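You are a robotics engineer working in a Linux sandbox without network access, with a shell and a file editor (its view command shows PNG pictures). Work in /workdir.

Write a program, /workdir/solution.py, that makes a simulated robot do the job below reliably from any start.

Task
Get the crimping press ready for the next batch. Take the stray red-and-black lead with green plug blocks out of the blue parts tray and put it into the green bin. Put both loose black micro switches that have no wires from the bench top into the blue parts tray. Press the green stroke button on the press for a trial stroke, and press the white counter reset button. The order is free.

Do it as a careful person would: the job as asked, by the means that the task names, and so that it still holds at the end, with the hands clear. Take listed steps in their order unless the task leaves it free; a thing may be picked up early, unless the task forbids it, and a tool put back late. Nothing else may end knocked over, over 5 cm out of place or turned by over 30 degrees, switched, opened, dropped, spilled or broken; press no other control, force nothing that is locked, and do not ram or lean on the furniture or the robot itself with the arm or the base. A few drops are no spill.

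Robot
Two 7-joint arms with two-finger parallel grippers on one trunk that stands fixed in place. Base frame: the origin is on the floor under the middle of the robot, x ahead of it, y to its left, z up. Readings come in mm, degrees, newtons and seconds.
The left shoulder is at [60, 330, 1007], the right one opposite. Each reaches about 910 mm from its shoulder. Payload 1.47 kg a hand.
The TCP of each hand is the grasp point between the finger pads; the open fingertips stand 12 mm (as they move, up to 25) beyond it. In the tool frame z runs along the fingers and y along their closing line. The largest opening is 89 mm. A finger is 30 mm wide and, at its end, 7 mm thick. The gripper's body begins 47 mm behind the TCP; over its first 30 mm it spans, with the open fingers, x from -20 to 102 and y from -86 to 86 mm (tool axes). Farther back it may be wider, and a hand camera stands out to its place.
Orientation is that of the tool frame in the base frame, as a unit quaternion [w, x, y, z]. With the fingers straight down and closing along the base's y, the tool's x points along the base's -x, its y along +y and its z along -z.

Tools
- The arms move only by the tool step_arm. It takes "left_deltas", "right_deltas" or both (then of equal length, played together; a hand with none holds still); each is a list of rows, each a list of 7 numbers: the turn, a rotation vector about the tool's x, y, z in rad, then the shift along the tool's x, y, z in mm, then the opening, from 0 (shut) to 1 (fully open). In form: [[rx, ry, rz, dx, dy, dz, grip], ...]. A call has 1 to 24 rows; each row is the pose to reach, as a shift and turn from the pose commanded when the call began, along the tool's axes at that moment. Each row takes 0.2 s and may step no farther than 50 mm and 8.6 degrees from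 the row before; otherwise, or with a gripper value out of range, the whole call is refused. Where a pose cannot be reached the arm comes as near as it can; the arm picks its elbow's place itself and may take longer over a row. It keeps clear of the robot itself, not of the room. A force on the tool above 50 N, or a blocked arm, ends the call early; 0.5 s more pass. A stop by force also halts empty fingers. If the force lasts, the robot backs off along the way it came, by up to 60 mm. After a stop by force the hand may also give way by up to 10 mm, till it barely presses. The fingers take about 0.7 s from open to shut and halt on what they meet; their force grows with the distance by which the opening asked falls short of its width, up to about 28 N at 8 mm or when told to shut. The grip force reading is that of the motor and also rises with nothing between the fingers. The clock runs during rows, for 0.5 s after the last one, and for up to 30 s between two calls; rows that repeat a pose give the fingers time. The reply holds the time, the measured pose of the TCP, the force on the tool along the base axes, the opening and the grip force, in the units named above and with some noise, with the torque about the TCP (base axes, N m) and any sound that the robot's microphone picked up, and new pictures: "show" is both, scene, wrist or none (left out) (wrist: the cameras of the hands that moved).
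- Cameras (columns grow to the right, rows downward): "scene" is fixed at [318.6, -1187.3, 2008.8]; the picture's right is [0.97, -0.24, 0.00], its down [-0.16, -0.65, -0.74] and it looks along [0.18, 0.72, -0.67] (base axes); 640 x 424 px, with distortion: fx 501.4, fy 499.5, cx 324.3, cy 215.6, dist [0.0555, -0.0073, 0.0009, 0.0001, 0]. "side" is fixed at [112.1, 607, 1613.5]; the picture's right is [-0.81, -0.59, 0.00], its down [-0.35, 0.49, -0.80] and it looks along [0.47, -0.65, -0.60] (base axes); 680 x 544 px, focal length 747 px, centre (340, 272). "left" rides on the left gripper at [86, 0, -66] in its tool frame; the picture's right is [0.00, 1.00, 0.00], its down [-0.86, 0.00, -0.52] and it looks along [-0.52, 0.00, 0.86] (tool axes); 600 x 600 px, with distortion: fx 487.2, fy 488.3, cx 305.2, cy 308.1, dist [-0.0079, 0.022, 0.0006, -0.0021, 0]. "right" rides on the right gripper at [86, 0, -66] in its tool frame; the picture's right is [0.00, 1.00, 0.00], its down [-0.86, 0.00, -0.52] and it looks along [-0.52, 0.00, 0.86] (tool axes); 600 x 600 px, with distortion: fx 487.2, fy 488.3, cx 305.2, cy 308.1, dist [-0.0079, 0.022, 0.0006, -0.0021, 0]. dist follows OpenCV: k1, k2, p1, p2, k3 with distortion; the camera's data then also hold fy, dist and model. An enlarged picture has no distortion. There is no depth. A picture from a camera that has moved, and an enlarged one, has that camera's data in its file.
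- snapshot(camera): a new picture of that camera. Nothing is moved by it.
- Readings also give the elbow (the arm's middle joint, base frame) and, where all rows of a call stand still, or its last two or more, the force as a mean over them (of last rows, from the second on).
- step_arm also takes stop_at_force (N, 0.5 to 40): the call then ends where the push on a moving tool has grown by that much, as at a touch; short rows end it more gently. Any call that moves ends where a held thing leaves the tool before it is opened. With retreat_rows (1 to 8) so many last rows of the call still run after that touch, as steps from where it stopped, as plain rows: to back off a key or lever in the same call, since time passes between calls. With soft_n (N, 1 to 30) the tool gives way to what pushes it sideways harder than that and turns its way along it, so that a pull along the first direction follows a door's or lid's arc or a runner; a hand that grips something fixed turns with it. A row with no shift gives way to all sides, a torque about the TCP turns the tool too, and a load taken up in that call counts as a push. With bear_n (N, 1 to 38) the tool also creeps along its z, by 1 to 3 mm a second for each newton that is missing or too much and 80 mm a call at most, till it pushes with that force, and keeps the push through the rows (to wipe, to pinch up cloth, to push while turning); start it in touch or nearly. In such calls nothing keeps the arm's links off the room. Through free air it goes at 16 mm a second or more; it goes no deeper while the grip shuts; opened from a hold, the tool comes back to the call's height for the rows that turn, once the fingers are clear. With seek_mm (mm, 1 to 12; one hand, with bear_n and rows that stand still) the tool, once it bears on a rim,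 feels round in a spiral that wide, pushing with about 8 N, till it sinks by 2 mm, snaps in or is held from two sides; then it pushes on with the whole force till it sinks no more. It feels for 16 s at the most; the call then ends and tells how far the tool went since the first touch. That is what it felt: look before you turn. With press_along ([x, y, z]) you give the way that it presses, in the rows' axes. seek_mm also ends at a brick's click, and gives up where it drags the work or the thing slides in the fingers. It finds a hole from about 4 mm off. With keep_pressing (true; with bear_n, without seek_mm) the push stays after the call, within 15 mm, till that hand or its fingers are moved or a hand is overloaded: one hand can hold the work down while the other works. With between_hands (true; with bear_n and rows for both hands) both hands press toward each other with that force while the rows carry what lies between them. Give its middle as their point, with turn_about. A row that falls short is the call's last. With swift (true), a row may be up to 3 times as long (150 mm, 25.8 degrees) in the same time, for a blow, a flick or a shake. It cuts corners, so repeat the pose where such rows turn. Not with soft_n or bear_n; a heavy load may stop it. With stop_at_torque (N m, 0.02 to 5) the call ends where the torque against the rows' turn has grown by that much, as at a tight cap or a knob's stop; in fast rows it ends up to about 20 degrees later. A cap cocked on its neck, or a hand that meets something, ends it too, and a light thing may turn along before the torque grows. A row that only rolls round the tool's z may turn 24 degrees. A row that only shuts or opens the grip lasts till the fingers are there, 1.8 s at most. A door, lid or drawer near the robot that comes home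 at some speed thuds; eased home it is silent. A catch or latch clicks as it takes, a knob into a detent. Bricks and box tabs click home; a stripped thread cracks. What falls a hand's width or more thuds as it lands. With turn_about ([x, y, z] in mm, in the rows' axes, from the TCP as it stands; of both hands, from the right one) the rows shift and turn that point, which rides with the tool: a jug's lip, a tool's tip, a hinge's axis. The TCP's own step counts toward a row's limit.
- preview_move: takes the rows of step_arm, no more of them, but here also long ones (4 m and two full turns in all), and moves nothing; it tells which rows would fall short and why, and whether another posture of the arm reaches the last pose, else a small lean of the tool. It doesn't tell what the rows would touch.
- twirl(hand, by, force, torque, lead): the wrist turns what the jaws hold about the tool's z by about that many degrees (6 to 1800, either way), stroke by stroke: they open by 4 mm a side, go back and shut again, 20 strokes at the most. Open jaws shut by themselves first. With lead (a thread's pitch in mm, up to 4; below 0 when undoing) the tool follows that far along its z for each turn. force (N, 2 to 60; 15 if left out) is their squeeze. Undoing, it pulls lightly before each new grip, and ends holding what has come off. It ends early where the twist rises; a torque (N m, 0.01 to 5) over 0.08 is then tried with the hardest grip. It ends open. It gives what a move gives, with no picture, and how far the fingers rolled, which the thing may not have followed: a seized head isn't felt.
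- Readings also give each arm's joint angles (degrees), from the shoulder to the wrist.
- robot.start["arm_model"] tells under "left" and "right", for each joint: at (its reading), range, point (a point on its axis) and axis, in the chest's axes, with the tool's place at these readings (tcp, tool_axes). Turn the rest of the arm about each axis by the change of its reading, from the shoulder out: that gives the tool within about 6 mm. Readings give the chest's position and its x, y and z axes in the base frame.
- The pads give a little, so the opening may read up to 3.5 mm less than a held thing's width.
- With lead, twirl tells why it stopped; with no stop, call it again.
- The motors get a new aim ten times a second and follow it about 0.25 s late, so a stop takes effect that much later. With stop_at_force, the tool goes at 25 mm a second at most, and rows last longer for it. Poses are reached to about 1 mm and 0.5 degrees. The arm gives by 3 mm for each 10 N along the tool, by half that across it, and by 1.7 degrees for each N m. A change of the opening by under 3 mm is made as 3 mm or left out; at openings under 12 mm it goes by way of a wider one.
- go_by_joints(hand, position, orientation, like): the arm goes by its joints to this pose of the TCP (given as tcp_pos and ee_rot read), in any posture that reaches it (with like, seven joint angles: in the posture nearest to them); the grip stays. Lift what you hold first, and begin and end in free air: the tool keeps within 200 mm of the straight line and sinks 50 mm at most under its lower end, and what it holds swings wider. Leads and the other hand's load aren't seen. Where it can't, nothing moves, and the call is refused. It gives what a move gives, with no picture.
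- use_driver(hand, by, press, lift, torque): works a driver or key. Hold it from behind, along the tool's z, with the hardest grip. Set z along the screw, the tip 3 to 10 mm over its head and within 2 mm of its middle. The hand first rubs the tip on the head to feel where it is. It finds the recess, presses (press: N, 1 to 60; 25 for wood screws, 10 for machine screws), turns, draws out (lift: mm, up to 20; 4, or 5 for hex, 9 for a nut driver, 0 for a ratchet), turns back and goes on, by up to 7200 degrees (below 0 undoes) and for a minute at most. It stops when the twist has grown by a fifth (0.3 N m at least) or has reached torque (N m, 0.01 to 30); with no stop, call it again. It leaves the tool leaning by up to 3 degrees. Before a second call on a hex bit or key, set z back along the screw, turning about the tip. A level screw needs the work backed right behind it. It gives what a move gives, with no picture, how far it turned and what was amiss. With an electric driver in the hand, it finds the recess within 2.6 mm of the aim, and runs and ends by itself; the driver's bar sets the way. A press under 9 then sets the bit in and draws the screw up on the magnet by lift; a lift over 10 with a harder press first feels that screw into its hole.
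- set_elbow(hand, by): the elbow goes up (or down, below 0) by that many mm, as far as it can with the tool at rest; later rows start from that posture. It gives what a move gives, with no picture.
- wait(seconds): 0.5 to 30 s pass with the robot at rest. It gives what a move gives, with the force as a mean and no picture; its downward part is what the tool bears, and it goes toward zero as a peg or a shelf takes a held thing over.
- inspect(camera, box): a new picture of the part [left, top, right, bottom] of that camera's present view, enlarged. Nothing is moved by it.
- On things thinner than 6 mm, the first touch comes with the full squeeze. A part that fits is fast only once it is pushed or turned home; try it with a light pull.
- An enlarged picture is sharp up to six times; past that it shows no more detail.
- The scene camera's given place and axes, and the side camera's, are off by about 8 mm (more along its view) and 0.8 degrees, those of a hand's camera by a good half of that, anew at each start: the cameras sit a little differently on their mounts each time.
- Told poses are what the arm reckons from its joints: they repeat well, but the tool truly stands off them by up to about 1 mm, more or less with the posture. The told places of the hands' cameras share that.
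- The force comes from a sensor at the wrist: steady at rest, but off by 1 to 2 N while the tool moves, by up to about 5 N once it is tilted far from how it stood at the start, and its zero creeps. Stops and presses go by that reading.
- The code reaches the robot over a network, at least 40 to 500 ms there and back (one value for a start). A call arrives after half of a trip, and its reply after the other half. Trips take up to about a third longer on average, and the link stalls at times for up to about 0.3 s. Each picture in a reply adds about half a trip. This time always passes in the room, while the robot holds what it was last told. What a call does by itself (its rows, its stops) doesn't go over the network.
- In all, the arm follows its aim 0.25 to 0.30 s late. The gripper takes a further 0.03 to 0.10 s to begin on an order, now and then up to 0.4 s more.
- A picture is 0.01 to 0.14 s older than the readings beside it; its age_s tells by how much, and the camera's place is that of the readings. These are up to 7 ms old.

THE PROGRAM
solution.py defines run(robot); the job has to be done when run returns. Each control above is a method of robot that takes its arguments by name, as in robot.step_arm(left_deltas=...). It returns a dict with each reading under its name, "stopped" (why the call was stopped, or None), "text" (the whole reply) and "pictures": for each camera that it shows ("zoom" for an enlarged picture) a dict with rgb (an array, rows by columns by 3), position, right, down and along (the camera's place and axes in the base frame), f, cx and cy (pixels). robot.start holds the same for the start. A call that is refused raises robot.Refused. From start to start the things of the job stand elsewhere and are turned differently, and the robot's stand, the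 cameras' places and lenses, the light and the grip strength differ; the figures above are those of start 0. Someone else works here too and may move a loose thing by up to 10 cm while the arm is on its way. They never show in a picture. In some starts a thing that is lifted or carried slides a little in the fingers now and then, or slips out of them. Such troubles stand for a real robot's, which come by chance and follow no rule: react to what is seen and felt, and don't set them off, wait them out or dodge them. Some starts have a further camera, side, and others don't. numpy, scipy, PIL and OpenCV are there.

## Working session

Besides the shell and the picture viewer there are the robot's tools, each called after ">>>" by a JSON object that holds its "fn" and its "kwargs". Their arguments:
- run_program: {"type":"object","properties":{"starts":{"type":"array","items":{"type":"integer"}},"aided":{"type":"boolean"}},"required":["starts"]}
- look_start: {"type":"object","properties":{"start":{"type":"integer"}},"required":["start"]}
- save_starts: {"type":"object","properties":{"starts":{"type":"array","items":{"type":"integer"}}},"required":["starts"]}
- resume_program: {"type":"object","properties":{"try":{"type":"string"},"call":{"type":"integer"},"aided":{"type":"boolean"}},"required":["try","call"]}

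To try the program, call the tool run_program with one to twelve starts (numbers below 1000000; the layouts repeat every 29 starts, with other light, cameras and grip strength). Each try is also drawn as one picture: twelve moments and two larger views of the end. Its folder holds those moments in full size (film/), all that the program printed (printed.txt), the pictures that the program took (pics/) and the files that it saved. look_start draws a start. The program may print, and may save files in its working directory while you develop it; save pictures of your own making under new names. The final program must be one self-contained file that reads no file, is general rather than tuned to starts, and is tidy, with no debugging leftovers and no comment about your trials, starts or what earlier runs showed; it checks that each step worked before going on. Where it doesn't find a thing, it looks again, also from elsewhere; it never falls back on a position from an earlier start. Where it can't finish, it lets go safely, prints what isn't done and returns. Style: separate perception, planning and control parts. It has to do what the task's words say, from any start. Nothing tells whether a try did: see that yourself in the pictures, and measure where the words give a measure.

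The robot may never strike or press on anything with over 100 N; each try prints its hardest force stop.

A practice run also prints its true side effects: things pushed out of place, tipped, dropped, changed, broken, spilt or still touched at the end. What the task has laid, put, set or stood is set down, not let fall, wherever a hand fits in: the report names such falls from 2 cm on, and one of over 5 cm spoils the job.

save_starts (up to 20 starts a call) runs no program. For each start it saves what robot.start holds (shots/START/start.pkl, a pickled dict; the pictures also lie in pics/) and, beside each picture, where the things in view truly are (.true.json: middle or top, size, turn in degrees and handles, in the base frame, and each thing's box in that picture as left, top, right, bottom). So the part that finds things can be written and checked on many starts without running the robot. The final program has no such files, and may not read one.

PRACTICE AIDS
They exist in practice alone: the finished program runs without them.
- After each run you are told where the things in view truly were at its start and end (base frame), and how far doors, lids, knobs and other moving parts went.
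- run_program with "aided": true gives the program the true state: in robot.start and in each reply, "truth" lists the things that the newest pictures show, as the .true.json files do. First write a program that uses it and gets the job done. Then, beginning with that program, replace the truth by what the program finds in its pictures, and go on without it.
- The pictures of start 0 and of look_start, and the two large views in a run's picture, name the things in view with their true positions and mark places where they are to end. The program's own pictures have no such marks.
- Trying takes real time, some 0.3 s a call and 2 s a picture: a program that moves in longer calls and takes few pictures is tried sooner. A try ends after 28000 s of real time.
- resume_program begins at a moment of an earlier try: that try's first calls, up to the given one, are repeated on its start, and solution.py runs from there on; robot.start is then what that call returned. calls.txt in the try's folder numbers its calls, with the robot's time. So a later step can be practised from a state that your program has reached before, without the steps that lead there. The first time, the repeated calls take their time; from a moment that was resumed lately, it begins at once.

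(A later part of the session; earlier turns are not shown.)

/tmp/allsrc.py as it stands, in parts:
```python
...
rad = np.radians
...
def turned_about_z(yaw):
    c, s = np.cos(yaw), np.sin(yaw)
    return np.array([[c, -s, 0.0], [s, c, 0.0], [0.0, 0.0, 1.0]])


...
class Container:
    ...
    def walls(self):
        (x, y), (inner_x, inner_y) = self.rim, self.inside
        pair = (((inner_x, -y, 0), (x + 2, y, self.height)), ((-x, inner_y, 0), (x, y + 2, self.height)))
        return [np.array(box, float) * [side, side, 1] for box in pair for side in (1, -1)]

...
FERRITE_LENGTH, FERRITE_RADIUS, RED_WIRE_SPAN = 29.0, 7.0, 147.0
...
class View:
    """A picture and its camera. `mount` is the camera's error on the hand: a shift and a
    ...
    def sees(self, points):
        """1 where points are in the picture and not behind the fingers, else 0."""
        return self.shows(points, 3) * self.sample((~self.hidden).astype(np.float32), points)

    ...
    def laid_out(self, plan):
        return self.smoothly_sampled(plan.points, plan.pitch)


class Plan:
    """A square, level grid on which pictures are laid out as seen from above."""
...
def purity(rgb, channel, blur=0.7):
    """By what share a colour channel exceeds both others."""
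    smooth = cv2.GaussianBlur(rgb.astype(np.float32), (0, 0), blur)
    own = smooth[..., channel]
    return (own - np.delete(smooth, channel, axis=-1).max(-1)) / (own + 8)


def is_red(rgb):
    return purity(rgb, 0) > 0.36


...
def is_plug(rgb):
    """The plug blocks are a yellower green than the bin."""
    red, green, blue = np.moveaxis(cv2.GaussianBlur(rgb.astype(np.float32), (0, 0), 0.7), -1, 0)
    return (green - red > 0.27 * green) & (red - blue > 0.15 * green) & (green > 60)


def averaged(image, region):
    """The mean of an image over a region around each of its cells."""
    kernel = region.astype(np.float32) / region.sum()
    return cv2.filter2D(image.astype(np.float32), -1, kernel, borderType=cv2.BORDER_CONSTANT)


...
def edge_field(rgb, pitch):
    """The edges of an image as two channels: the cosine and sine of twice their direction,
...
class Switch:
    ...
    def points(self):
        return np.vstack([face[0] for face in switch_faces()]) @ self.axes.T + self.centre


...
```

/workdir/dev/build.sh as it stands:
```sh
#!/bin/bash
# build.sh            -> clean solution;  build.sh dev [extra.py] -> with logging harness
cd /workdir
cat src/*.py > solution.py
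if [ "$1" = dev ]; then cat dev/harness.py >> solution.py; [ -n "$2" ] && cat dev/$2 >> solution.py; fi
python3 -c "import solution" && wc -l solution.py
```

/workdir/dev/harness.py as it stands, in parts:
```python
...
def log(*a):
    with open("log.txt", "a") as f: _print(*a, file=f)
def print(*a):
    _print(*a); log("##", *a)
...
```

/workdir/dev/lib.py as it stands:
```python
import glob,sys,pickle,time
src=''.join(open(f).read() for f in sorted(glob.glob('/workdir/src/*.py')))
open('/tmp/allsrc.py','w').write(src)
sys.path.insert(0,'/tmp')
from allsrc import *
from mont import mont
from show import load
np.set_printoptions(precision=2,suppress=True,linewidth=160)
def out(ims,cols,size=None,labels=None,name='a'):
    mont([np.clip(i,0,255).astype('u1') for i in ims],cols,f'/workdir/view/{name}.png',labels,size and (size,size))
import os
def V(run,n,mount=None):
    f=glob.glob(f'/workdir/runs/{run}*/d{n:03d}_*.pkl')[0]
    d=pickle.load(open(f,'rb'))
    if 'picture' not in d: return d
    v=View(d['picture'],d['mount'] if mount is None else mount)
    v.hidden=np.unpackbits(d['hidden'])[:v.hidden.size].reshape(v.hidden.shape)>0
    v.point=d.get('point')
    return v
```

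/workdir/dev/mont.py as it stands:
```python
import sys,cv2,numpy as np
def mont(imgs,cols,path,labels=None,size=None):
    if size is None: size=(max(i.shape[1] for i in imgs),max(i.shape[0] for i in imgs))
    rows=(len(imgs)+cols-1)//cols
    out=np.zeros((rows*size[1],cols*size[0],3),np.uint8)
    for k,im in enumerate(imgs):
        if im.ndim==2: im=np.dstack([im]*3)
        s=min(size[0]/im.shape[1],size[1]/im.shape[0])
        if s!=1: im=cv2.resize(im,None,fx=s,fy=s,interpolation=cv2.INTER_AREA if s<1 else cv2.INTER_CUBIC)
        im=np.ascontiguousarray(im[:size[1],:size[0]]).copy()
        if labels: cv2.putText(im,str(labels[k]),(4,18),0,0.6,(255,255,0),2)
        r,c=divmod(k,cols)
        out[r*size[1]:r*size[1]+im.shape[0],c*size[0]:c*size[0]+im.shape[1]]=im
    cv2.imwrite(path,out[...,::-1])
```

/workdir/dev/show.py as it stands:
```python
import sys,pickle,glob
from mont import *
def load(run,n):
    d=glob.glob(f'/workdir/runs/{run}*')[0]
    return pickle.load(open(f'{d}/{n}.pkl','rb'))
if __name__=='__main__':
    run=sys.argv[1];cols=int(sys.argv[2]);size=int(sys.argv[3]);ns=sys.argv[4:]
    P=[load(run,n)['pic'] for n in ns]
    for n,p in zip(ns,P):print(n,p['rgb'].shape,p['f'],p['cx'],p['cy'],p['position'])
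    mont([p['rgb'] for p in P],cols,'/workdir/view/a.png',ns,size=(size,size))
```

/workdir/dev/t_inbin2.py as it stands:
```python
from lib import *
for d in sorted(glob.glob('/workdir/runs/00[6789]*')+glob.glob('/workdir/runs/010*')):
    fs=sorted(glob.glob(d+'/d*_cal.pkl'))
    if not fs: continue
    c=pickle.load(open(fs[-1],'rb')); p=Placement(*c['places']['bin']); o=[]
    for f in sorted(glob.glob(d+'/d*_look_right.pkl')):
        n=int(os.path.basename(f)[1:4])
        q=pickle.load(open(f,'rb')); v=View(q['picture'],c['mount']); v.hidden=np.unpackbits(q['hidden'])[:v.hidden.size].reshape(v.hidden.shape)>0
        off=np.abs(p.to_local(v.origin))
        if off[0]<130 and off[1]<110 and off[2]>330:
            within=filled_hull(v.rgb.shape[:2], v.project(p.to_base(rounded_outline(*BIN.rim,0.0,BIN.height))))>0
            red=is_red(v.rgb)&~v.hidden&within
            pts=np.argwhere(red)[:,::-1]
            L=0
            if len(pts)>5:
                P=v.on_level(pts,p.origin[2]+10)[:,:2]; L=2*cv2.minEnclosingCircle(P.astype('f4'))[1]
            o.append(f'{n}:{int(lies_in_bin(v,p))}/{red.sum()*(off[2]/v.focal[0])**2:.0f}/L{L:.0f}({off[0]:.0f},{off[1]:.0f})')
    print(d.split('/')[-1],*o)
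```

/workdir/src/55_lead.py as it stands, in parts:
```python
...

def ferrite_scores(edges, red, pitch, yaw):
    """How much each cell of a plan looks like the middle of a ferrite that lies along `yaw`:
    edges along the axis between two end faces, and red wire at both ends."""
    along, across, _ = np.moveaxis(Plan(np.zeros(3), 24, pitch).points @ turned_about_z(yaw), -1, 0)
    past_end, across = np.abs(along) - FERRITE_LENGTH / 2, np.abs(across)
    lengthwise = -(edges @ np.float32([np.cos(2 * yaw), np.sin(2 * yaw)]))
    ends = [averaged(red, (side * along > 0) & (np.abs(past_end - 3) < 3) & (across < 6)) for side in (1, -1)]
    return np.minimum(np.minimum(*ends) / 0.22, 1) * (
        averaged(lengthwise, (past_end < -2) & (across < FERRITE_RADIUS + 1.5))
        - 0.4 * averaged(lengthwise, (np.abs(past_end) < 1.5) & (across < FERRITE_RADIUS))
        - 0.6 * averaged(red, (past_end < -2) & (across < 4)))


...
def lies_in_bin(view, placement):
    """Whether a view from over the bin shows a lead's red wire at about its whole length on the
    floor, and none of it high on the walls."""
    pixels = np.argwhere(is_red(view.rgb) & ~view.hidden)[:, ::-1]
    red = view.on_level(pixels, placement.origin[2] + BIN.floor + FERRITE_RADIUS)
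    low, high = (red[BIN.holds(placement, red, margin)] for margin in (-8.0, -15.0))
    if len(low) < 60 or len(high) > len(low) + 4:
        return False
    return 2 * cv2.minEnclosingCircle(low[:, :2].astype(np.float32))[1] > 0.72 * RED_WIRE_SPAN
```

```bash
cd /workdir && cat src/90_benchjob.py src/99_run.py
```

```text
# ======================================================================================
# Control: the lead and the switches
# ======================================================================================

class Setback(Exception):
    """An attempt failed in a way that a fresh look may mend."""


class Slip(Setback):
    """The load left the fingers."""


class Snag(Setback):
    """The load held on to the bench."""


class BenchJob:
    """Moves the lead and the switches with the right hand."""

    ATTEMPTS = 7
    # Points on the bench in the press's frame, with the camera's side and tilt in degrees.
    SURVEY = ((-110, -320, 130, 22), (-70, -480, 90, 25), (-20, -330, -5, 25), (20, -300, -100, 22),
              (-80, -700, -100, 24), (-60, -670, -10, 22), (-80, -700, 120, 24))

    def __init__(self, robot, press):
        self.arm = Arm(robot, "right", rest_roll=0.0)
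        self.cell = Cell(press, press.origin[2] - PRESS_HEIGHT)
        self.calibrated = False
        self.views = []              # of the last survey; emptied when things may have changed
        self.spots = None            # places from that survey that may hold a loose switch
        self.other_leads = None      # the ferrites of the leads that belong on the bench
        self.set_down = []           # where switches were put into the tray
        self.left_over_tray = 0      # switches that left the hand there in a setback
        self.missed = []             # where the look from over a thing did not show it
        self.tied = []               # where switches did not come free
        self.empty_searches = 0
        self.failed_grasps = []
        self.holding = False

    @property
    def planner(self):
        return Planner(self.arm.reach, self.cell.obstacles)

    # ---- moving and looking

    def _travel(self, pose, load=NO_LOAD):
        route = pose and self.planner.route(self.arm.pose, pose, self.arm.opening, load)
        if not route:
            raise Setback("there is no free way")
        for step in route:
            arrived = self.arm.move(step)
            self._check_load()
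            if not arrived:
                raise Setback("the arm fell short")

    def _rest(self):
        self._travel(Pose(self.arm.reach.shoulder + REST_PLACE, 0.0))
        if self.arm.twist > rad(8):
            self.arm.untwist()

    def _go(self, pose, load=NO_LOAD):
        """Travel to a pose, by way of the rest posture if the arm is twisted and the hand is empty."""
        if pose and self.arm.twist > rad(35) and not self.holding:
            with suppress(Setback):
                self._rest()
        self._travel(pose, load)

    def _check_load(self):
        if self.holding and self.arm.is_empty:
            self.holding = False
            raise Slip("it slipped out of the fingers")

    def _look_at(self, target, yaw, tilt, distance, load=NO_LOAD):
        self._go(self.planner.viewpoint(target, yaw, tilt, distance), load)
        return self.arm.look()

    def _survey(self, turn=0.0):
        """Look over the bench from all sides, and find the tray and the bin."""
        self.arm.set_opening(FULL_OPENING)
        with suppress(Setback):
            self._rest()
        views = []
        for x, y, yaw, tilt in self.SURVEY:
            with suppress(Setback):
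                views.append(self._look_at(self.cell.bench.to_base([x, y, 0.0]), rad(yaw) + turn, rad(tilt), 490))
        if not self.calibrated:
            self.arm.mount, details = calibrate([view.picture for view in views], -UP)
            level = bench_level(details, self.cell.level)
            self.calibrated, self.cell.level = level is not None, level or self.cell.level
            views = [view.remounted(self.arm.mount) for view in views]
        for model in (TRAY, BIN):
            placement = find_container(views, model, self.cell.level)
            if placement is None:
                raise Setback("the tray or the bin was not found")
            self.cell.places[model] = placement
        self.views, self.spots = views, None

    def _find_again(self, model, load=NO_LOAD):
        """Look at a container from two sides, to place it anew."""
        middle = self.cell.places[model].to_base([0.0, 0.0, model.height / 2])
        bearing = self.arm.reach.bearing(middle)
        views = [self._look_at(middle, bearing + rad(side), rad(20), 470, load) for side in (100, -100)]
        placement = find_container(views, model, self.cell.level)
        if placement is None:
            raise Setback("the tray or the bin was not found")
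        self.cell.places[model] = placement

    # ---- picking up and setting down

    def _hover(self, grasp):
        if grasp is None:
            raise Setback("there is no room for a grasp")
        self.arm.set_opening(grasp.opening)
        self._go(grasp.pose.backed(HOVER))
        return self.arm.look()

    def _latest(self, sighting, again, place):
        """The sighting from over a thing. Without one the thing has been moved, unless it was
        missed there before and then found again: in that case the earlier sighting stands."""
        if again is None and all(np.linalg.norm(place - other) > 10 for other in self.missed):
            self.missed.append(place)
            raise Setback("it has moved")
        return again or sighting

    def _take(self, grasp, rise):
        """Feel down to the support, come up by `rise`, shut the fingers and lift."""
        arm = self.arm
        if not arm.move(grasp.pose.backed(18.0), stride=15.0, tolerance=0.8):
            raise Setback("the way down was blocked")
        arm.touch(grasp.pose.backed(-14.0), rise)
        if abs(grasp.pose.axes[2, 1]) > 0.14:        # one finger is lower: closer together, they get deeper
            arm.set_opening(grasp.width + 2.0)
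            arm.touch(arm.pose.backed(-6.0), 0.0, stride=0.6)
        arm.grip(grasp.width)
        if arm.is_empty or arm.width > grasp.width + 4:
            raise Setback("the grasp missed")
        self.holding = True
        snagged = arm.feel(arm.pose.backed(14.0), force=5.0)
        self._check_load()
        if snagged or not arm.move(grasp.pose.backed(HOVER), stride=15.0):
            self._check_load()
            raise Snag("it does not come free")

    def _release(self, above):
        self.arm.set_opening(self.arm.width + 6.0)
        self.holding = False
        self.arm.feel(self.arm.pose.backed(10.0), force=6.0)
        self.arm.move(above, stride=20.0)

    def _put(self, model, plan, height, load):
        """Carry the load over a container, make sure that it still stands there, and set the load down.
        `plan` gives the pose for that, and is told where the way down has been blocked."""
        arm, blocked = self.arm, []
        for _ in range(4):
            pose = plan(blocked)
            if pose is None:
                raise Setback("there is no room to set it down")
            above = pose.shifted(height * UP)
            self._go(above, load)
            if is_still_there(arm.look(), model, self.cell.places[model]):
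                arm.move(above, tolerance=0.8)
                if not arm.feel(pose.shifted(16 * UP), force=6.0, stride=5.0):
                    arm.touch(pose.shifted(-12 * UP), 0.0)
                self._check_load()
                if arm.pose.position[2] < pose.position[2] + 14:
                    self._release(above)
                    return pose.position
                blocked.append(pose.position)
                arm.move(above, stride=20.0)
            self._find_again(model, load)
        raise Setback("the way into the container was blocked")

    def _back_off(self):
        """Set down whatever is held, right where the hand is, and lift the hand clear."""
        arm = self.arm
        if self.holding and not arm.is_empty:
            arm.touch(replace(arm.pose, position=at_height(arm.pose.position, self.cell.level)), 0.0, stride=3.0)
        if arm.opening == 0.0:
            arm.set_opening(arm.width + 6.0)
        self.holding = False
        if arm.pose.position[2] < self.cell.level + BIN.height + 70:
            arm.move(arm.pose.backed(25.0), stride=15.0)
            top = at_height(arm.pose.position, self.cell.level + BIN.height + 90)
            arm.move(self.planner.within_reach(replace(arm.pose, position=top)), stride=20.0)

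    def _persist(self, step, name):
        """Try a step until it works, with a new survey after each setback, refused call or failed fit."""
        for attempt in range(self.ATTEMPTS):
            try:
                if not self.views:
                    self._survey(rad((0, 25, -25)[attempt % 3]))
                return step(attempt)
            except (Setback, self.arm.robot.Refused, ValueError, IndexError, cv2.error) as setback:
                print(f"{name}: {setback}")
                self._back_off()
                self.views = []
        raise Unfinished(f"gave up after {self.ATTEMPTS} attempts")

    # ---- the lead

    def _lead_is_in_bin(self):
        placement = self.cell.places[BIN]
        self.arm.set_opening(FULL_OPENING)
        side = self.arm.reach.bearing(placement.origin)
        return lies_in_bin(self._look_at(placement.origin, side, 0.0, 440), placement)

    def _look_for_lead(self, place, reach, attempt):
        """A close look at a place, from a side that changes with the attempt."""
        self.arm.set_opening(FULL_OPENING)
        side = self.arm.reach.bearing(place) + rad((120, -120, 60)[attempt % 3])
        leads = leads_near(self._look_at(place, side, rad(15), 380), place, reach)
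        for lead in leads:
            if all(np.linalg.norm(lead.ferrite.origin - other) > 25 for other in self.other_leads):
                return lead
        raise Setback("the lead was not found")

    def _find_lead(self, attempt):
        """From the survey, else by a look into the tray. Once dropped, it may hang on a rim."""
        if self.other_leads is None:
            self.other_leads = bench_leads(self.views, self.cell)
        place = stray_ferrite(self.views, self.cell, self.other_leads, (None, 45, 90, 135) if attempt else (None,))
        if place is not None:
            return self._look_for_lead(place, 25, attempt)
        heap = self.cell.places[TRAY].to_base([0.0, 0.0, TRAY.floor + FERRITE_RADIUS])
        return self._look_for_lead(heap, TRAY.inside[0], attempt)

    def _take_lead(self, lead):
        view = self._hover(plan_lead_grasp(self.planner, lead))
        grasp = plan_lead_grasp(self.planner, self._latest(lead, lead_again(view, lead), lead.ferrite.origin))
        if grasp is None or self.arm.miss(grasp.pose.backed(HOVER)) > 25:
            self._hover(grasp)
        self._take(grasp, rise=0.3)
        return grasp

    def _move_lead(self, attempt):
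        if attempt and self._lead_is_in_bin():
            print("The lead has come to lie in the bin.")
            return
        lead = self._find_lead(attempt)
        grasp = self._take_lead(lead)
        shift = plan_drawing_nearer(self.planner, self.cell, lead, grasp)
        if shift is not None:
            nearer = grasp.pose.shifted(shift)
            self._put(TRAY, lambda _: nearer, OVER_TRAY, as_load(lead, grasp.pose))
            lead = self._look_for_lead(lead.ferrite.origin + shift, 25, attempt)
            grasp = self._take_lead(lead)
        load, opening = as_load(lead, grasp.pose), self.arm.width + 6
        self._put(BIN, lambda _: plan_into_bin(self.planner, self.cell, opening, load), OVER_BIN, load)
        if not self._lead_is_in_bin():
            raise Setback("it does not lie wholly in the bin")

    def move_lead(self):
        self._persist(self._move_lead, "lead")

    # ---- the switches

    def _shows_well(self, view, spot):
        sight = view.origin - spot
        return (np.linalg.norm(sight) < 460 and unit(sight)[2] > 0.78 and self.planner.has_sight(self.arm.pose, spot)
                and view.sees(Plan(spot, 40, 20).points).all())

    def _look_closely(self, spot, side):
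        """A view of a spot from a side of the arm's line to it, or None if the hand can't get there."""
        with suppress(Setback):
            return self._look_at(spot, self.arm.reach.bearing(spot) + side, rad(22), 360)
        return None

    def _loose_switch_at(self, view, spot, reach):
        """The plainest switch without wires around a spot and its enlarged picture, or None."""
        close = self.cell.bench_view(self.arm.zoom(view, spot, 62))
        for switch in switches_near(close, spot, reach):
            if switch.is_loose and all(np.linalg.norm(switch.centre - place) > 12 for place in self.tied):
                return switch, close
        return None

    def _find_loose_switch(self, attempt):
        """Enlarge one spot after another until a switch shows no wires from two sides."""
        if self.spots is None:
            self.spots = busy_spots(self.views, self.cell)
        self.arm.set_opening(FULL_OPENING)
        view = None
        while self.spots:
            spot = self.spots.pop(0)
            if view is None or not self._shows_well(view, spot):
                view = self._look_closely(spot, rad((90, -90, 0)[attempt % 3]))
            first = view and self._loose_switch_at(view, spot, 20)
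            if first:
                spot = at_height(first[0].centre, self.cell.level)
                view = self._look_closely(spot, -np.copysign(rad(80), self.arm.reach.roll(self.arm.pose)))
                second = view and self._loose_switch_at(view, spot, 5)
                if second:
                    return max(first, second, key=lambda found: found[0].likeness)
        return None

    def _carry_switch(self, switch, close):
        clutter = Clutter(close, switch, self.cell.level)
        grasp = plan_switch_grasp(self.planner, switch, clutter, self.cell.level, self.failed_grasps)
        view = self.cell.bench_view(self._hover(grasp))
        seen = self._latest(switch, switch_again(view, switch, self.cell.level), switch.centre)
        self.failed_grasps.append(grasp)
        self._take(replace(grasp, pose=grasp.pose.shifted(seen.centre - switch.centre)), rise=0.8)
        self.failed_grasps = []
        load, opening = (switch.points - grasp.pose.position) @ grasp.pose.axes, self.arm.width + 6

        def plan(blocked):
            return plan_into_tray(self.planner, self.cell, self.arm.pose, opening, self.set_down + blocked)

        self.set_down.append(self._put(TRAY, plan, OVER_TRAY, load))

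    def _move_switch(self, attempt):
        found = self._find_loose_switch(attempt)
        if found is None:
            self.empty_searches, self.tied = self.empty_searches + 1, []
            if self.left_over_tray and self.empty_searches >= 2:
                self.left_over_tray -= 1
                print("A switch left the hand over the tray and was not found on the bench: it is taken to be in.")
                return
            raise Setback("no loose switch was found")
        self.empty_searches = 0
        try:
            self._carry_switch(*found)
        except Snag:
            self.tied.append(found[0].centre)
            raise
        except Setback as setback:
            place = self.arm.pose.position
            if (self.holding or isinstance(setback, Slip)) and TRAY.holds(self.cell.places[TRAY], place, margin=-20):
                self.left_over_tray += 1
                self.set_down.append(place)
            raise

    def move_switch(self):
        self._persist(self._move_switch, "switch")

    def park(self):
        self._back_off()
        with suppress(Setback):
            self._rest()


# ======================================================================================
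# The whole job
# ======================================================================================

def run(robot):
    undone = []

    def do(step, name):
        try:
            step()
        except (Unfinished, robot.Refused) as reason:
            undone.append(name)
            print(f"Not done: {name} ({reason})")

    press = PressJob(robot)
    do(press.find_panel, "finding the press, and with it the whole job")
    if press.panel is not None:
        do(press.trial_stroke, "the trial stroke")
        do(press.reset_counter, "the counter reset")
    do(press.park, "parking the left hand")
    if press.panel is not None:
        bench = BenchJob(robot, press.panel.press)
        do(bench.move_lead, "the lead into the bin")
        do(bench.move_switch, "the first switch into the tray")
        do(bench.move_switch, "the second switch into the tray")
        do(bench.park, "parking the right hand")
    if not undone:
        print("The press is ready.")
```

```bash
cd /workdir/dev && python3 - <<'E'
import re
p='/workdir/src/55_lead.py'
s=open(p).read()
s=s.replace('''    floor, and none of it high on the walls."""
    pixels = np.argwhere(is_red(view.rgb) & ~view.hidden)[:, ::-1]''','''    floor, and none of it high on the walls. Against the green, a faint red is enough."""
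    pixels = np.argwhere((purity(view.rgb, 0) > 0.2) & ~view.hidden)[:, ::-1]''')
open(p,'w').write(s)
E
grep -n "look\|>" ../runs/014_start5*/log.txt | sed -n 14,60p | cut -c1-220
cat > /tmp/v.py <<'E'
import sys; sys.path.insert(0,'/workdir/dev')
from lib import *
ims=[]
for n in (16,17,28):
    v=V('014_start5',n)
    red=is_red(v.rgb)&~v.hidden
    m=v.rgb.copy(); m[red]=(255,0,255); m[v.hidden]//=2
    ims+=[v.rgb,m]
out(ims[0::2]+ims[1::2],3,600)
E
python3 /tmp/v.py
```

```text
32:  look 12
34:> untwist [ 52. -40. -30. 113. -19. 102.  24.] [ -0. -31.   0. 114.   0.  97.  -0.] [ 359.5 -329.8 1156.8] 
36:  look 13
38:  look 14
39:> calibrate 3.7s [[-1.4 -5.7 -2.4  0.   0.  -0. ]; (273, 3)]2
40:> bench_level 0.0s 750.1764194056276
41:> find_container 0.4s [754.3 156.9 750.2] 101.0
42:> find_container 0.3s [ 536.2 -391.7  750.2] 61.6
43:> stray_ferrite 8.4s [721.1 129.2 822.2]
46:  look 16
47:> look_for_lead [724.3 129.2 822.2] -70.6 s0.65 n144
48:> plan_lead_grasp 0.3s [715.2 126.  845.9] y109 lean[20.8  7.3] o27.0 w16.0
51:  look 17
52:> lead_again 0.2s None
58:> untwist [ 14. -32.  -9. 114.  -5.  97.   6.] [  0. -31.  -0. 114.   0.  97.  -0.] [ 359.8 -330.8 1156.6] 
61:  look 18
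63:  look 19
65:  look 20
68:  look 21
71:  look 22
73:  look 23
75:  look 24
76:> find_container 0.3s [754.3 160.4 750.2] 100.6
77:> find_container 0.2s [ 535.7 -392.3  750.2] 61.7
80:  look 26
81:> lies_in_bin 0.0s False
82:> stray_ferrite 37.7s [721.4 129.2 822.2]
85:  look 27
86:> look_for_lead [721.4 131.6 822.2] -69.4 s0.67 n129
87:> plan_lead_grasp 0.3s [712.4 128.2 845.9] y111 lean[20.6  7.7] o27.0 w16.0
91:  look 28
92:> lead_again 0.2s None
93:> plan_lead_grasp 0.3s [712.4 128.2 845.9] y111 lean[20.6  7.7] o27.0 w16.0
103:> plan_drawing_nearer 0.0s [-21.2 -62.7   0. ]
105:  look 29
106:> is_still_there 0.0s True
118:> untwist [-33. -34.  21. 114.  12.  98. -14.] [  0. -31.   0. 114.  -0.  97.   0.] [ 361.5 -329.  1156.9] 
120:  look 30
121:> look_for_lead [698.6  68.1 822.2] -70.3 s0.68 n124
122:> plan_lead_grasp 0.2s [695.1  66.8 843.2] y110 lean[9.4 3.4] o27.0 w16.0
126:  look 31
127:> lead_again 0.2s [702.6  63.3 822.2] -70.0 s0.56 n76
128:> plan_lead_grasp 0.3s [699.1  62.  843.2] y110 lean[9.4 3.4] o27.0 w16.0
138:> plan_into_bin 4.1s [ 528.1 -406.4  779.1] y62 lean[0. 0.]
142:  look 32
143:> is_still_there 0.0s True
154:> untwist [-67. -47.  36. 113.  26. 106. -33.] [  0. -31.   0. 114.  -0.  97.   0.] [ 359.4 -329.1 1155.7] 
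```

View /workdir/view/a.png

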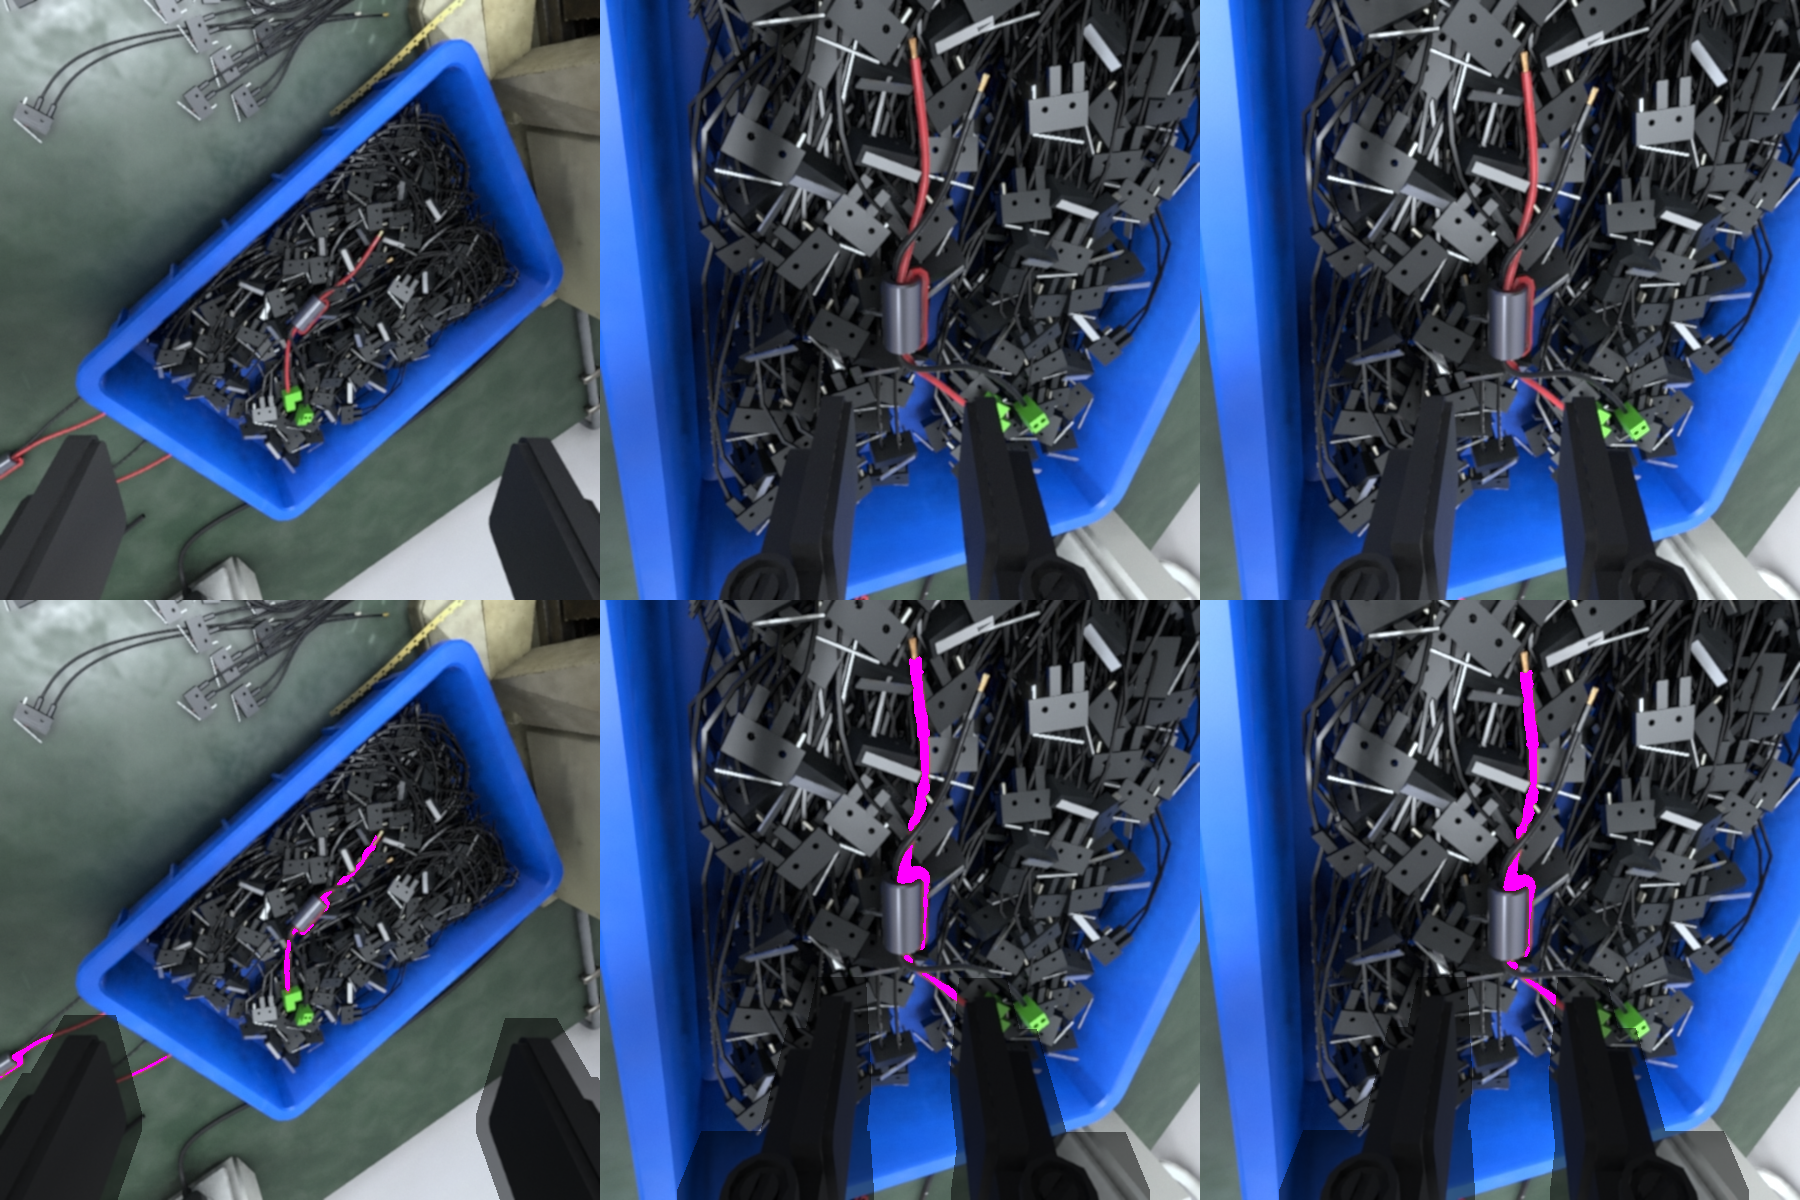

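```bash
cd /workdir/dev && cat harness.py | head -80; cat > t_again.py <<'E'
from lib import *
import re, allsrc
def scores(edges, red, pitch, yaw, sat, depth):
    along, across, _ = np.moveaxis(Plan(np.zeros(3), 24, pitch).points @ turned_about_z(yaw), -1, 0)
    past_end, across = np.abs(along) - FERRITE_LENGTH / 2, np.abs(across)
    lengthwise = -(edges @ np.float32([np.cos(2 * yaw), np.sin(2 * yaw)]))
    ends = [averaged(red, (side * along > 0) & (np.abs(past_end - 3) < 3) & (across < 6)) for side in (1, -1)]
    return np.minimum(np.minimum(*ends) / sat, 1) * (
        averaged(lengthwise, (past_end < -2) & (across < FERRITE_RADIUS + 1.5))
        - 0.4 * averaged(lengthwise, (np.abs(past_end) < 1.5) & (across < FERRITE_RADIUS))
        - 0.6 * averaged(red, (past_end < -2) & (across < 4)))
def best(view,centre,th,sat):
    plan = Plan(centre, 12 + 24, 0.8)
    rgb, seen = view.laid_out(plan), view.sees(plan.points)
    edges, red = edge_field(rgb, 0.6) * seen[..., None], (purity(rgb,0)>th) * seen
    b = np.max([scores(edges, red, plan.pitch, yaw, sat,0) for yaw in rad(np.arange(0, 180, 6))], axis=0)
    i=np.unravel_index(b.argmax(),b.shape)
    return f'{b.max():.2f}({(plan.points[i]-centre)[0]:+.0f},{(plan.points[i]-centre)[1]:+.0f})'
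for d in sorted(glob.glob('/workdir/runs/00[678]*')+glob.glob('/workdir/runs/01[234]*')):
    if not os.path.exists(d+'/log.txt'): continue
    L=open(d+'/log.txt').read().split('\n'); place=None; o=[]
    for l in L:
        m=re.search(r'look (\d+)$',l)
        if m: n=int(m.group(1))
        m=re.search(r'> look_for_lead \[([^\]]*)\]',l)
        if m: place=np.array(m.group(1).split(),float)
        if '> lead_again' in l and place is not None:
            v=V(os.path.basename(d)+'/..'+'/'+os.path.basename(d),n) if 0 else None
            f=glob.glob(d+f'/d{n:03d}_*.pkl')[0]; q=pickle.load(open(f,'rb')); v=View(q['picture'],q['mount']); v.hidden=np.unpackbits(q['hidden'])[:v.hidden.size].reshape(v.hidden.shape)>0
            o.append(f'{n}: '+' '.join(best(v,place,*a) for a in ((0.36,0.22),(0.25,0.22),(0.25,0.14),(0.36,0.12))))
    print(os.path.basename(d),' | '.join(o[:2]))
E
python3 t_again.py
```

```text
# ---- development harness (not part of the solution) ----
import pickle as _pk, time as _time
np.set_printoptions(precision=1, suppress=True, linewidth=170)
_N, _print = [0], print
def log(*a):
    with open("log.txt", "a") as f: _print(*a, file=f)
def print(*a):
    _print(*a); log("##", *a)
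def dump(tag, obj):
    _N[0] += 1
    _pk.dump(obj, open(f"d{_N[0]:03d}_{tag}.pkl", "wb"))
def plain(v):
    return dict(picture=v.picture, hidden=np.packbits(v.hidden), mount=getattr(v, "mount", None))
_play0, _look0, _zoom0, _read0 = Arm._play, Arm.look, Arm.zoom, Arm._read
def _read(self, reply):
    _read0(self, reply); self.reply = reply
def _play(self, poses, *a, **o):
    _play0(self, poses, *a, **o)
    log(f"  {self.side[0]} t{self.reply['time']:.0f} n{len(poses)}", self.pose.position, f"y{np.degrees(self.pose.yaw):.0f} l{np.degrees(np.linalg.norm(self.pose.lean)):.0f} m{self.miss(poses[-1]):.1f}",
          np.round(self.reply[self.side + '_joint angles']).astype(int), "F", self.force, f"w{self.width}", "e", np.round(self.reply[self.side + '_elbow']).astype(int), self.heard, "STOP" if self.stopped and "as much as was asked" in self.stopped else self.stopped or "")
def _look(self):
    v = _look0(self); v.mount = self.mount; dump("look_" + self.side, plain(v)); log("  look", _N[0]); return v
def _zoom(self, view, point, hw):
    v = _zoom0(self, view, point, hw); v.mount = self.mount; dump("zoom", dict(plain(v), point=point)); log("  zoom", _N[0], point); return v
Arm._play, Arm.look, Arm.zoom, Arm._read = _play, _look, _zoom, _read
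def _show(r):
    if isinstance(r, (list, tuple)): return "[" + "; ".join(_show(x) for x in r[:6]) + f"]{len(r)}"
    if isinstance(r, Placement): return f"{r.origin} {np.degrees(r.yaw):.1f}"
    if isinstance(r, Panel): return _show(r.press)
    if isinstance(r, Lead): return f"{_show(r.ferrite)} s{r.likeness:.2f} n{len(r.outline)}"
    if isinstance(r, Switch): return f"{r.centre} y{np.degrees(yaw_of(r.axes[:,0])):.0f} up{r.axes[2].round()} s{r.likeness:.2f} w{r.wiring:.2f}"
    if isinstance(r, Grasp): return f"{_show(r.pose)} o{r.opening:.1f} w{r.width:.1f}"
    if isinstance(r, Pose): return f"{r.position} y{np.degrees(r.yaw):.0f} lean{np.degrees(r.lean[:2])}"
    if isinstance(r, np.ndarray) and r.size > 8: return str(r.shape)
    return str(r)
def _trace(name):
    f = globals()[name]
    def g(*a, **k):
        t = _time.process_time(); r = f(*a, **k); log(f"> {name} {_time.process_time()-t:.1f}s", _show(r)); return r
    globals()[name] = g
for _n in ("locate_panel counter_changed counter_is_zero calibrate bench_level find_container is_still_there stray_ferrite busy_spots switches_near switch_again lead_again lies_in_bin "
           "plan_drawing_nearer plan_lead_grasp plan_switch_grasp plan_into_bin plan_into_tray").split():
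    _trace(_n)
_survey0 = BenchJob._survey
def _survey(self, *a):
    try: _survey0(self, *a)
    finally: dump("cal", dict(mount=self.arm.mount, level=self.cell.level, press=(self.cell.press.origin, self.cell.press.yaw),
                              places={("tray" if m is TRAY else "bin"): (p.origin, p.yaw) for m, p in self.cell.places.items()}))
BenchJob._survey = _survey
_lfl0 = BenchJob._look_for_lead
def _lfl(self, *a):
    r = _lfl0(self, *a); log("> look_for_lead", _show(r)); return r
BenchJob._look_for_lead = _lfl
_untw0 = Arm.untwist
def _untw(self):
    j = self.joints; _untw0(self); log("> untwist", np.round(j), np.round(self.joints), self.pose.position, self.stopped or "")
Arm.untwist = _untw
006_start0 
006_start5 
007_start1 
007_start11 
007_start14 
007_start16 
007_start2 
007_start20 
007_start21 
007_start22 
007_start27 
007_start4 
007_start7 
007_start8 
008_start11 
008_start20 
008_start27 
008_start61 
008_start67 
008_start68 
008_start70 
008_start71 
008_start73 
008_start75 
008_start76 
008_start8 
012_start119 18: 0.70(-1,-2) 0.70(-1,-2) 0.70(-1,-2) 0.70(-1,-2)
012_start121 20: 0.66(+0,-3) 0.66(+0,-3) 0.66(+0,-3) 0.66(+0,-3)
012_start122 18: 0.56(-1,+4) 0.56(-1,+4) 0.56(-1,+4) 0.56(-1,+4)
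012_start125 18: 0.68(+2,-1) 0.67(+2,-1) 0.67(+2,-1) 0.68(+2,-1)
012_start128 18: 0.72(+2,-2) 0.72(+2,-2) 0.72(+2,-2) 0.72(+2,-2)
012_start129 18: 0.60(+0,+3) 0.60(+0,+3) 0.60(+0,+3) 0.60(+0,+3)
012_start132 20: 0.67(+2,-2) 0.67(+2,-2) 0.67(+2,-2) 0.67(+2,-2)
012_start135 18: 0.69(+2,+1) 0.69(+2,+1) 0.69(+2,+1) 0.69(+2,+1)
012_start139 18: 0.72(+1,-3) 0.72(+1,-3) 0.72(+1,-3) 0.72(+1,-3)
012_start140 18: 0.69(+2,-1) 0.69(+2,-1) 0.69(+2,-1) 0.69(+2,-1)
012_start141 18: 0.69(+0,-3) 0.69(+0,-3) 0.69(+0,-3) 0.69(+0,-3)
013_start119 18: 0.73(+2,-1) 0.73(+2,-1) 0.73(+2,-1) 0.73(+2,-1)
013_start128 18: 0.70(+2,-2) 0.70(+2,-2) 0.70(+2,-2) 0.70(+2,-2)
013_start132 20: 0.68(+1,-2) 0.68(+1,-2) 0.68(+1,-2) 0.68(+1,-2) | 31: 0.66(-3,+0) 0.66(-3,+0) 0.66(-3,+0) 0.66(-3,+0)
013_start139 18: 0.72(+3,-2) 0.72(+3,-2) 0.72(+3,-2) 0.72(+3,-2)
014_start121 17: 0.66(+1,-2) 0.66(+1,-2) 0.66(+1,-2) 0.66(+1,-2) | 20: 0.70(+2,-2) 0.70(+2,-2) 0.70(+2,-2) 0.70(+2,-2)
014_start132 17: 0.65(-1,+0) 0.65(-2,-1) 0.65(-2,-1) 0.65(-2,-1) | 20: 0.71(+1,+0) 0.71(+1,+0) 0.71(+1,+0) 0.71(+1,+0)
014_start16 17: 0.65(+2,-3) 0.65(+2,-3) 0.65(+2,-3) 0.65(+2,-3) | 20: 0.66(+4,-2) 0.66(+3,-2) 0.66(+3,-2) 0.66(+4,-2)
014_start5 17: 0.30(+0,-2) 0.60(+2,-2) 0.62(-1,-3) 0.53(+1,-2) | 28: 0.39(+3,-5) 0.61(+2,-6) 0.61(+2,-6) 0.61(+2,-6)
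```

```bash
cd /workdir/dev && grep -n "is_red\|purity(" ../src/*.py; cat t_stray.py
```

```text
../src/40_press.py:5:def purity(rgb, channel, blur=0.7):
../src/40_press.py:12:def is_red(rgb):
../src/40_press.py:13:    return purity(rgb, 0) > 0.36
../src/40_press.py:17:    return purity(rgb, 1) > 0.31
../src/40_press.py:21:    return purity(rgb, 2) > 0.25
../src/40_press.py:56:    reds = blobs(is_red(view.rgb), 100)
../src/40_press.py:57:    for centre, area, mask in blobs(purity(view.rgb, 1) > 0.17, 120):
../src/50_switches.py:155:        colour = np.maximum(colour, averaged((is_red(rgb) | is_plug(rgb)) * seen, disc))
../src/55_lead.py:30:    coloured = (is_red(rgb) | is_plug(rgb)) & (view.sees(plan.points) > 0)
../src/55_lead.py:39:    edges, red = edge_field(rgb, 0.6) * seen[..., None], is_red(rgb) * seen
../src/55_lead.py:57:    for pixel, _, _ in blobs(cv2.dilate((is_red(view.rgb) & ~view.hidden).astype(np.uint8), np.ones((15, 15))), 700):
../src/55_lead.py:93:    pixels = np.argwhere((purity(view.rgb, 0) > 0.2) & ~view.hidden)[:, ::-1]
from lib import *
from multiprocessing import Pool
def survey(d,k=0):
    f=sorted(glob.glob(d+'/d*_cal.pkl'))[k]; c=pickle.load(open(f,'rb')); n=int(os.path.basename(f)[1:4])
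    cell=Cell(Placement(*c['press']),c['level'],{TRAY:Placement(*c['places']['tray']),BIN:Placement(*c['places']['bin'])})
    views=[]
    for m in range(n-7,n):
        g=glob.glob(d+f'/d{m:03d}_look_right.pkl')
        if g:
            q=pickle.load(open(g[0],'rb')); v=View(q['picture'],c['mount']); v.hidden=np.unpackbits(q['hidden'])[:v.hidden.size].reshape(v.hidden.shape)>0; views.append(v)
    return views,cell
def job(d):
    views,cell=survey(d); t=time.process_time()
    o=bench_leads(views,cell); a=stray_ferrite(views,cell,o,(None,)); b=stray_ferrite(views,cell,o,(None,45,90,135))
    return d.split('/')[-1],len(o),np.unique(np.round(np.array(o)[:,:2]/25),axis=0).shape[0],a,b,round(cell.level+72,1),round(time.process_time()-t)
if __name__=='__main__':
    for r in Pool(2).imap(job,sorted(glob.glob(f'/workdir/runs/{sys.argv[1]}*'))): print(*r)
```

```bash
cd /workdir/dev && nproc && (time python3 t_stray.py 01[24]) > /tmp/before.txt 2>&1; python3 - <<'E'
p='/workdir/src/55_lead.py'
s=open(p).read()
s=s.replace('''def ferrite_scores(''','''def is_red_wire(rgb):
    """A thin wire pales in blur and glare, so where one is expected a faint red is enough."""
    return purity(rgb, 0) > 0.22


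def ferrite_scores(''',1)
s=s.replace("coloured = (is_red(rgb) | is_plug(rgb))","coloured = (is_red_wire(rgb) | is_plug(rgb))")
s=s.replace("seen[..., None], is_red(rgb) * seen","seen[..., None], is_red_wire(rgb) * seen")
s=s.replace('''high on the walls. Against the green, a faint red is enough."""
    pixels = np.argwhere((purity(view.rgb, 0) > 0.2) & ~view.hidden)''','''high on the walls."""
    pixels = np.argwhere(is_red_wire(view.rgb) & ~view.hidden)''')
open(p,'w').write(s)
E
(time python3 t_stray.py 01[24]) > /tmp/after.txt 2>&1; paste -d'\n' /tmp/before.txt /tmp/after.txt
```

```text
2
Still running in the background as job /tmp/bash_jobs.1000/3f7c78a6d845 (pid 5798).
```

```bash
J=/tmp/bash_jobs.1000/3f7c78a6d845; ls $J; cat $J/rc; cat $J/stdout $J/stderr; echo ---; cat /tmp/before.txt; echo ---; cat /tmp/after.txt; grep -n "is_red_wire" /workdir/src/*.py; ps aux | grep t_stray | head
```

```text
pid
rc
stderr
stdout
waiter
0
2
012_start119 19 4 [735.01 -10.89 824.21] [735.01 -10.89 824.21] 824.2 60
012_start119 19 4 [735.01 -10.89 824.21] [735.01 -10.89 824.21] 824.2 54
012_start121 18 4 [739.94 141.53 820.99] [739.94 141.53 820.99] 821.0 56
012_start121 18 4 [739.94 141.53 820.99] [739.94 141.53 820.99] 821.0 51
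012_start122 23 4 [ 673.21 -117.65  816.85] [ 673.21 -117.65  816.85] 816.8 57
012_start122 23 4 [ 673.21 -117.65  816.85] [ 673.21 -117.65  816.85] 816.8 53
012_start125 13 3 [670.7  -69.94 825.7 ] [670.7  -69.94 825.7 ] 825.7 56
012_start125 13 4 [670.7  -69.94 825.7 ] [670.7  -69.94 825.7 ] 825.7 54
012_start128 17 5 [688.52 -53.07 822.28] [688.52 -53.07 822.28] 822.3 51
012_start128 15 4 [688.52 -53.07 822.28] [688.52 -53.07 822.28] 822.3 46
012_start129 16 4 [ 772.43 -117.88  822.73] [ 772.43 -117.88  822.73] 822.7 54
012_start129 16 4 [ 772.43 -117.88  822.73] [ 772.43 -117.88  822.73] 822.7 48
012_start132 17 2 [742.7  135.41 825.22] [742.7  135.41 825.22] 825.2 48
012_start132 17 2 [743.05 136.95 825.22] [743.05 136.95 825.22] 825.2 41
012_start135 19 4 [720.97 -68.44 828.42] [720.97 -68.44 828.42] 828.4 52
012_start135 16 4 [720.97 -68.44 828.42] [720.97 -68.44 828.42] 828.4 47
012_start139 19 5 [670.48 -70.07 818.15] [670.48 -70.07 818.15] 818.2 51
012_start139 19 5 [670.52 -70.4  818.15] [670.52 -70.4  818.15] 818.2 49
012_start140 19 5 [718.74  28.46 823.43] [718.74  28.46 823.43] 823.4 51
012_start140 19 5 [718.74  28.46 823.43] [718.74  28.46 823.43] 823.4 50
012_start141 21 4 [744.66 -60.23 818.59] [744.66 -60.23 818.59] 818.6 44
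012_start141 21 5 [744.66 -60.23 818.59] [744.66 -60.23 818.59] 818.6 44
014_start121 16 2 [739.73 141.61 824.86] [739.73 141.61 824.86] 824.9 46
014_start121 16 2 [739.73 141.61 824.86] [739.73 141.61 824.86] 824.9 47
014_start132 13 2 [742.36 136.63 829.47] [742.36 136.63 829.47] 829.5 36
014_start132 13 2 [742.36 136.63 829.47] [742.36 136.63 829.47] 829.5 38
014_start16 21 4 [719.16 130.98 822.23] [719.16 130.98 822.23] 822.2 47
014_start16 21 4 [718.49 130.8  822.23] [718.49 130.8  822.23] 822.2 52
014_start5 14 3 [721.05 129.16 822.18] [721.05 129.16 822.18] 822.2 44
014_start5 14 3 [721.05 129.16 822.18] [721.05 129.16 822.18] 822.2 50


real	6m33.579s
real	6m44.048s
user	12m30.043s
user	11m58.807s
sys	0m5.723s
sys	0m5.675s
---
012_start119 19 4 [735.01 -10.89 824.21] [735.01 -10.89 824.21] 824.2 60
012_start121 18 4 [739.94 141.53 820.99] [739.94 141.53 820.99] 821.0 56
012_start122 23 4 [ 673.21 -117.65  816.85] [ 673.21 -117.65  816.85] 816.8 57
012_start125 13 3 [670.7  -69.94 825.7 ] [670.7  -69.94 825.7 ] 825.7 56
012_start128 17 5 [688.52 -53.07 822.28] [688.52 -53.07 822.28] 822.3 51
012_start129 16 4 [ 772.43 -117.88  822.73] [ 772.43 -117.88  822.73] 822.7 54
012_start132 17 2 [742.7  135.41 825.22] [742.7  135.41 825.22] 825.2 48
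012_start135 19 4 [720.97 -68.44 828.42] [720.97 -68.44 828.42] 828.4 52
012_start139 19 5 [670.48 -70.07 818.15] [670.48 -70.07 818.15] 818.2 51
012_start140 19 5 [718.74  28.46 823.43] [718.74  28.46 823.43] 823.4 51
012_start141 21 4 [744.66 -60.23 818.59] [744.66 -60.23 818.59] 818.6 44
014_start121 16 2 [739.73 141.61 824.86] [739.73 141.61 824.86] 824.9 46
014_start132 13 2 [742.36 136.63 829.47] [742.36 136.63 829.47] 829.5 36
014_start16 21 4 [719.16 130.98 822.23] [719.16 130.98 822.23] 822.2 47
014_start5 14 3 [721.05 129.16 822.18] [721.05 129.16 822.18] 822.2 44

real	6m33.579s
user	12m30.043s
sys	0m5.723s
---
012_start119 19 4 [735.01 -10.89 824.21] [735.01 -10.89 824.21] 824.2 54
012_start121 18 4 [739.94 141.53 820.99] [739.94 141.53 820.99] 821.0 51
012_start122 23 4 [ 673.21 -117.65  816.85] [ 673.21 -117.65  816.85] 816.8 53
012_start125 13 4 [670.7  -69.94 825.7 ] [670.7  -69.94 825.7 ] 825.7 54
012_start128 15 4 [688.52 -53.07 822.28] [688.52 -53.07 822.28] 822.3 46
012_start129 16 4 [ 772.43 -117.88  822.73] [ 772.43 -117.88  822.73] 822.7 48
012_start132 17 2 [743.05 136.95 825.22] [743.05 136.95 825.22] 825.2 41
012_start135 16 4 [720.97 -68.44 828.42] [720.97 -68.44 828.42] 828.4 47
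012_start139 19 5 [670.52 -70.4  818.15] [670.52 -70.4  818.15] 818.2 49
012_start140 19 5 [718.74  28.46 823.43] [718.74  28.46 823.43] 823.4 50
012_start141 21 5 [744.66 -60.23 818.59] [744.66 -60.23 818.59] 818.6 44
014_start121 16 2 [739.73 141.61 824.86] [739.73 141.61 824.86] 824.9 47
014_start132 13 2 [742.36 136.63 829.47] [742.36 136.63 829.47] 829.5 38
014_start16 21 4 [718.49 130.8  822.23] [718.49 130.8  822.23] 822.2 52
014_start5 14 3 [721.05 129.16 822.18] [721.05 129.16 822.18] 822.2 50

real	6m44.048s
user	11m58.807s
sys	0m5.675s
/workdir/src/55_lead.py:13:def is_red_wire(rgb):
/workdir/src/55_lead.py:35:    coloured = (is_red_wire(rgb) | is_plug(rgb)) & (view.sees(plan.points) > 0)
/workdir/src/55_lead.py:44:    edges, red = edge_field(rgb, 0.6) * seen[..., None], is_red_wire(rgb) * seen
/workdir/src/55_lead.py:98:    pixels = np.argwhere(is_red_wire(view.rgb) & ~view.hidden)[:, ::-1]
agent     5955  0.0  0.0   4320  2652 ?        S    22:37   0:00 grep t_stray
```

```bash
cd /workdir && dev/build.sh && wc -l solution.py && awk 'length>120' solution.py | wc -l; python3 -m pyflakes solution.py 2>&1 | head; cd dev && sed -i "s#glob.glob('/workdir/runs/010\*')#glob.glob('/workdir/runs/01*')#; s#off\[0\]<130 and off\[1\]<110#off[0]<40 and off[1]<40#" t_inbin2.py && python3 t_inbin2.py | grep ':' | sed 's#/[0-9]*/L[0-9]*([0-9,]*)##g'
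```

```text
1781 solution.py
1781 solution.py
0
python3.13: No module named pyflakes
007_start20 45:1 59:1 96:1
009_start19 24:0 51:0
010_start10 24:0 34:0 38:1
010_start13 24:0 29:1
010_start15 24:0 28:1
010_start18 24:0 28:1
010_start19 24:0 34:0
010_start3 24:0 35:0 39:1
012_start119 20:1
012_start121 22:1
012_start122 21:1
012_start125 20:1
012_start128 20:1
012_start129 20:1
012_start132 22:1
012_start135 20:1
012_start139 20:1
012_start140 20:1
012_start141 20:1
013_start119 20:1
013_start128 20:1
013_start132 29:0 33:1
013_start139 20:1
014_start121 22:1
014_start132 22:1
014_start16 22:1
014_start5 26:0 33:1 42:1 46:1 55:1 59:1 68:1 72:1 81:1 85:1 94:1 98:1
```

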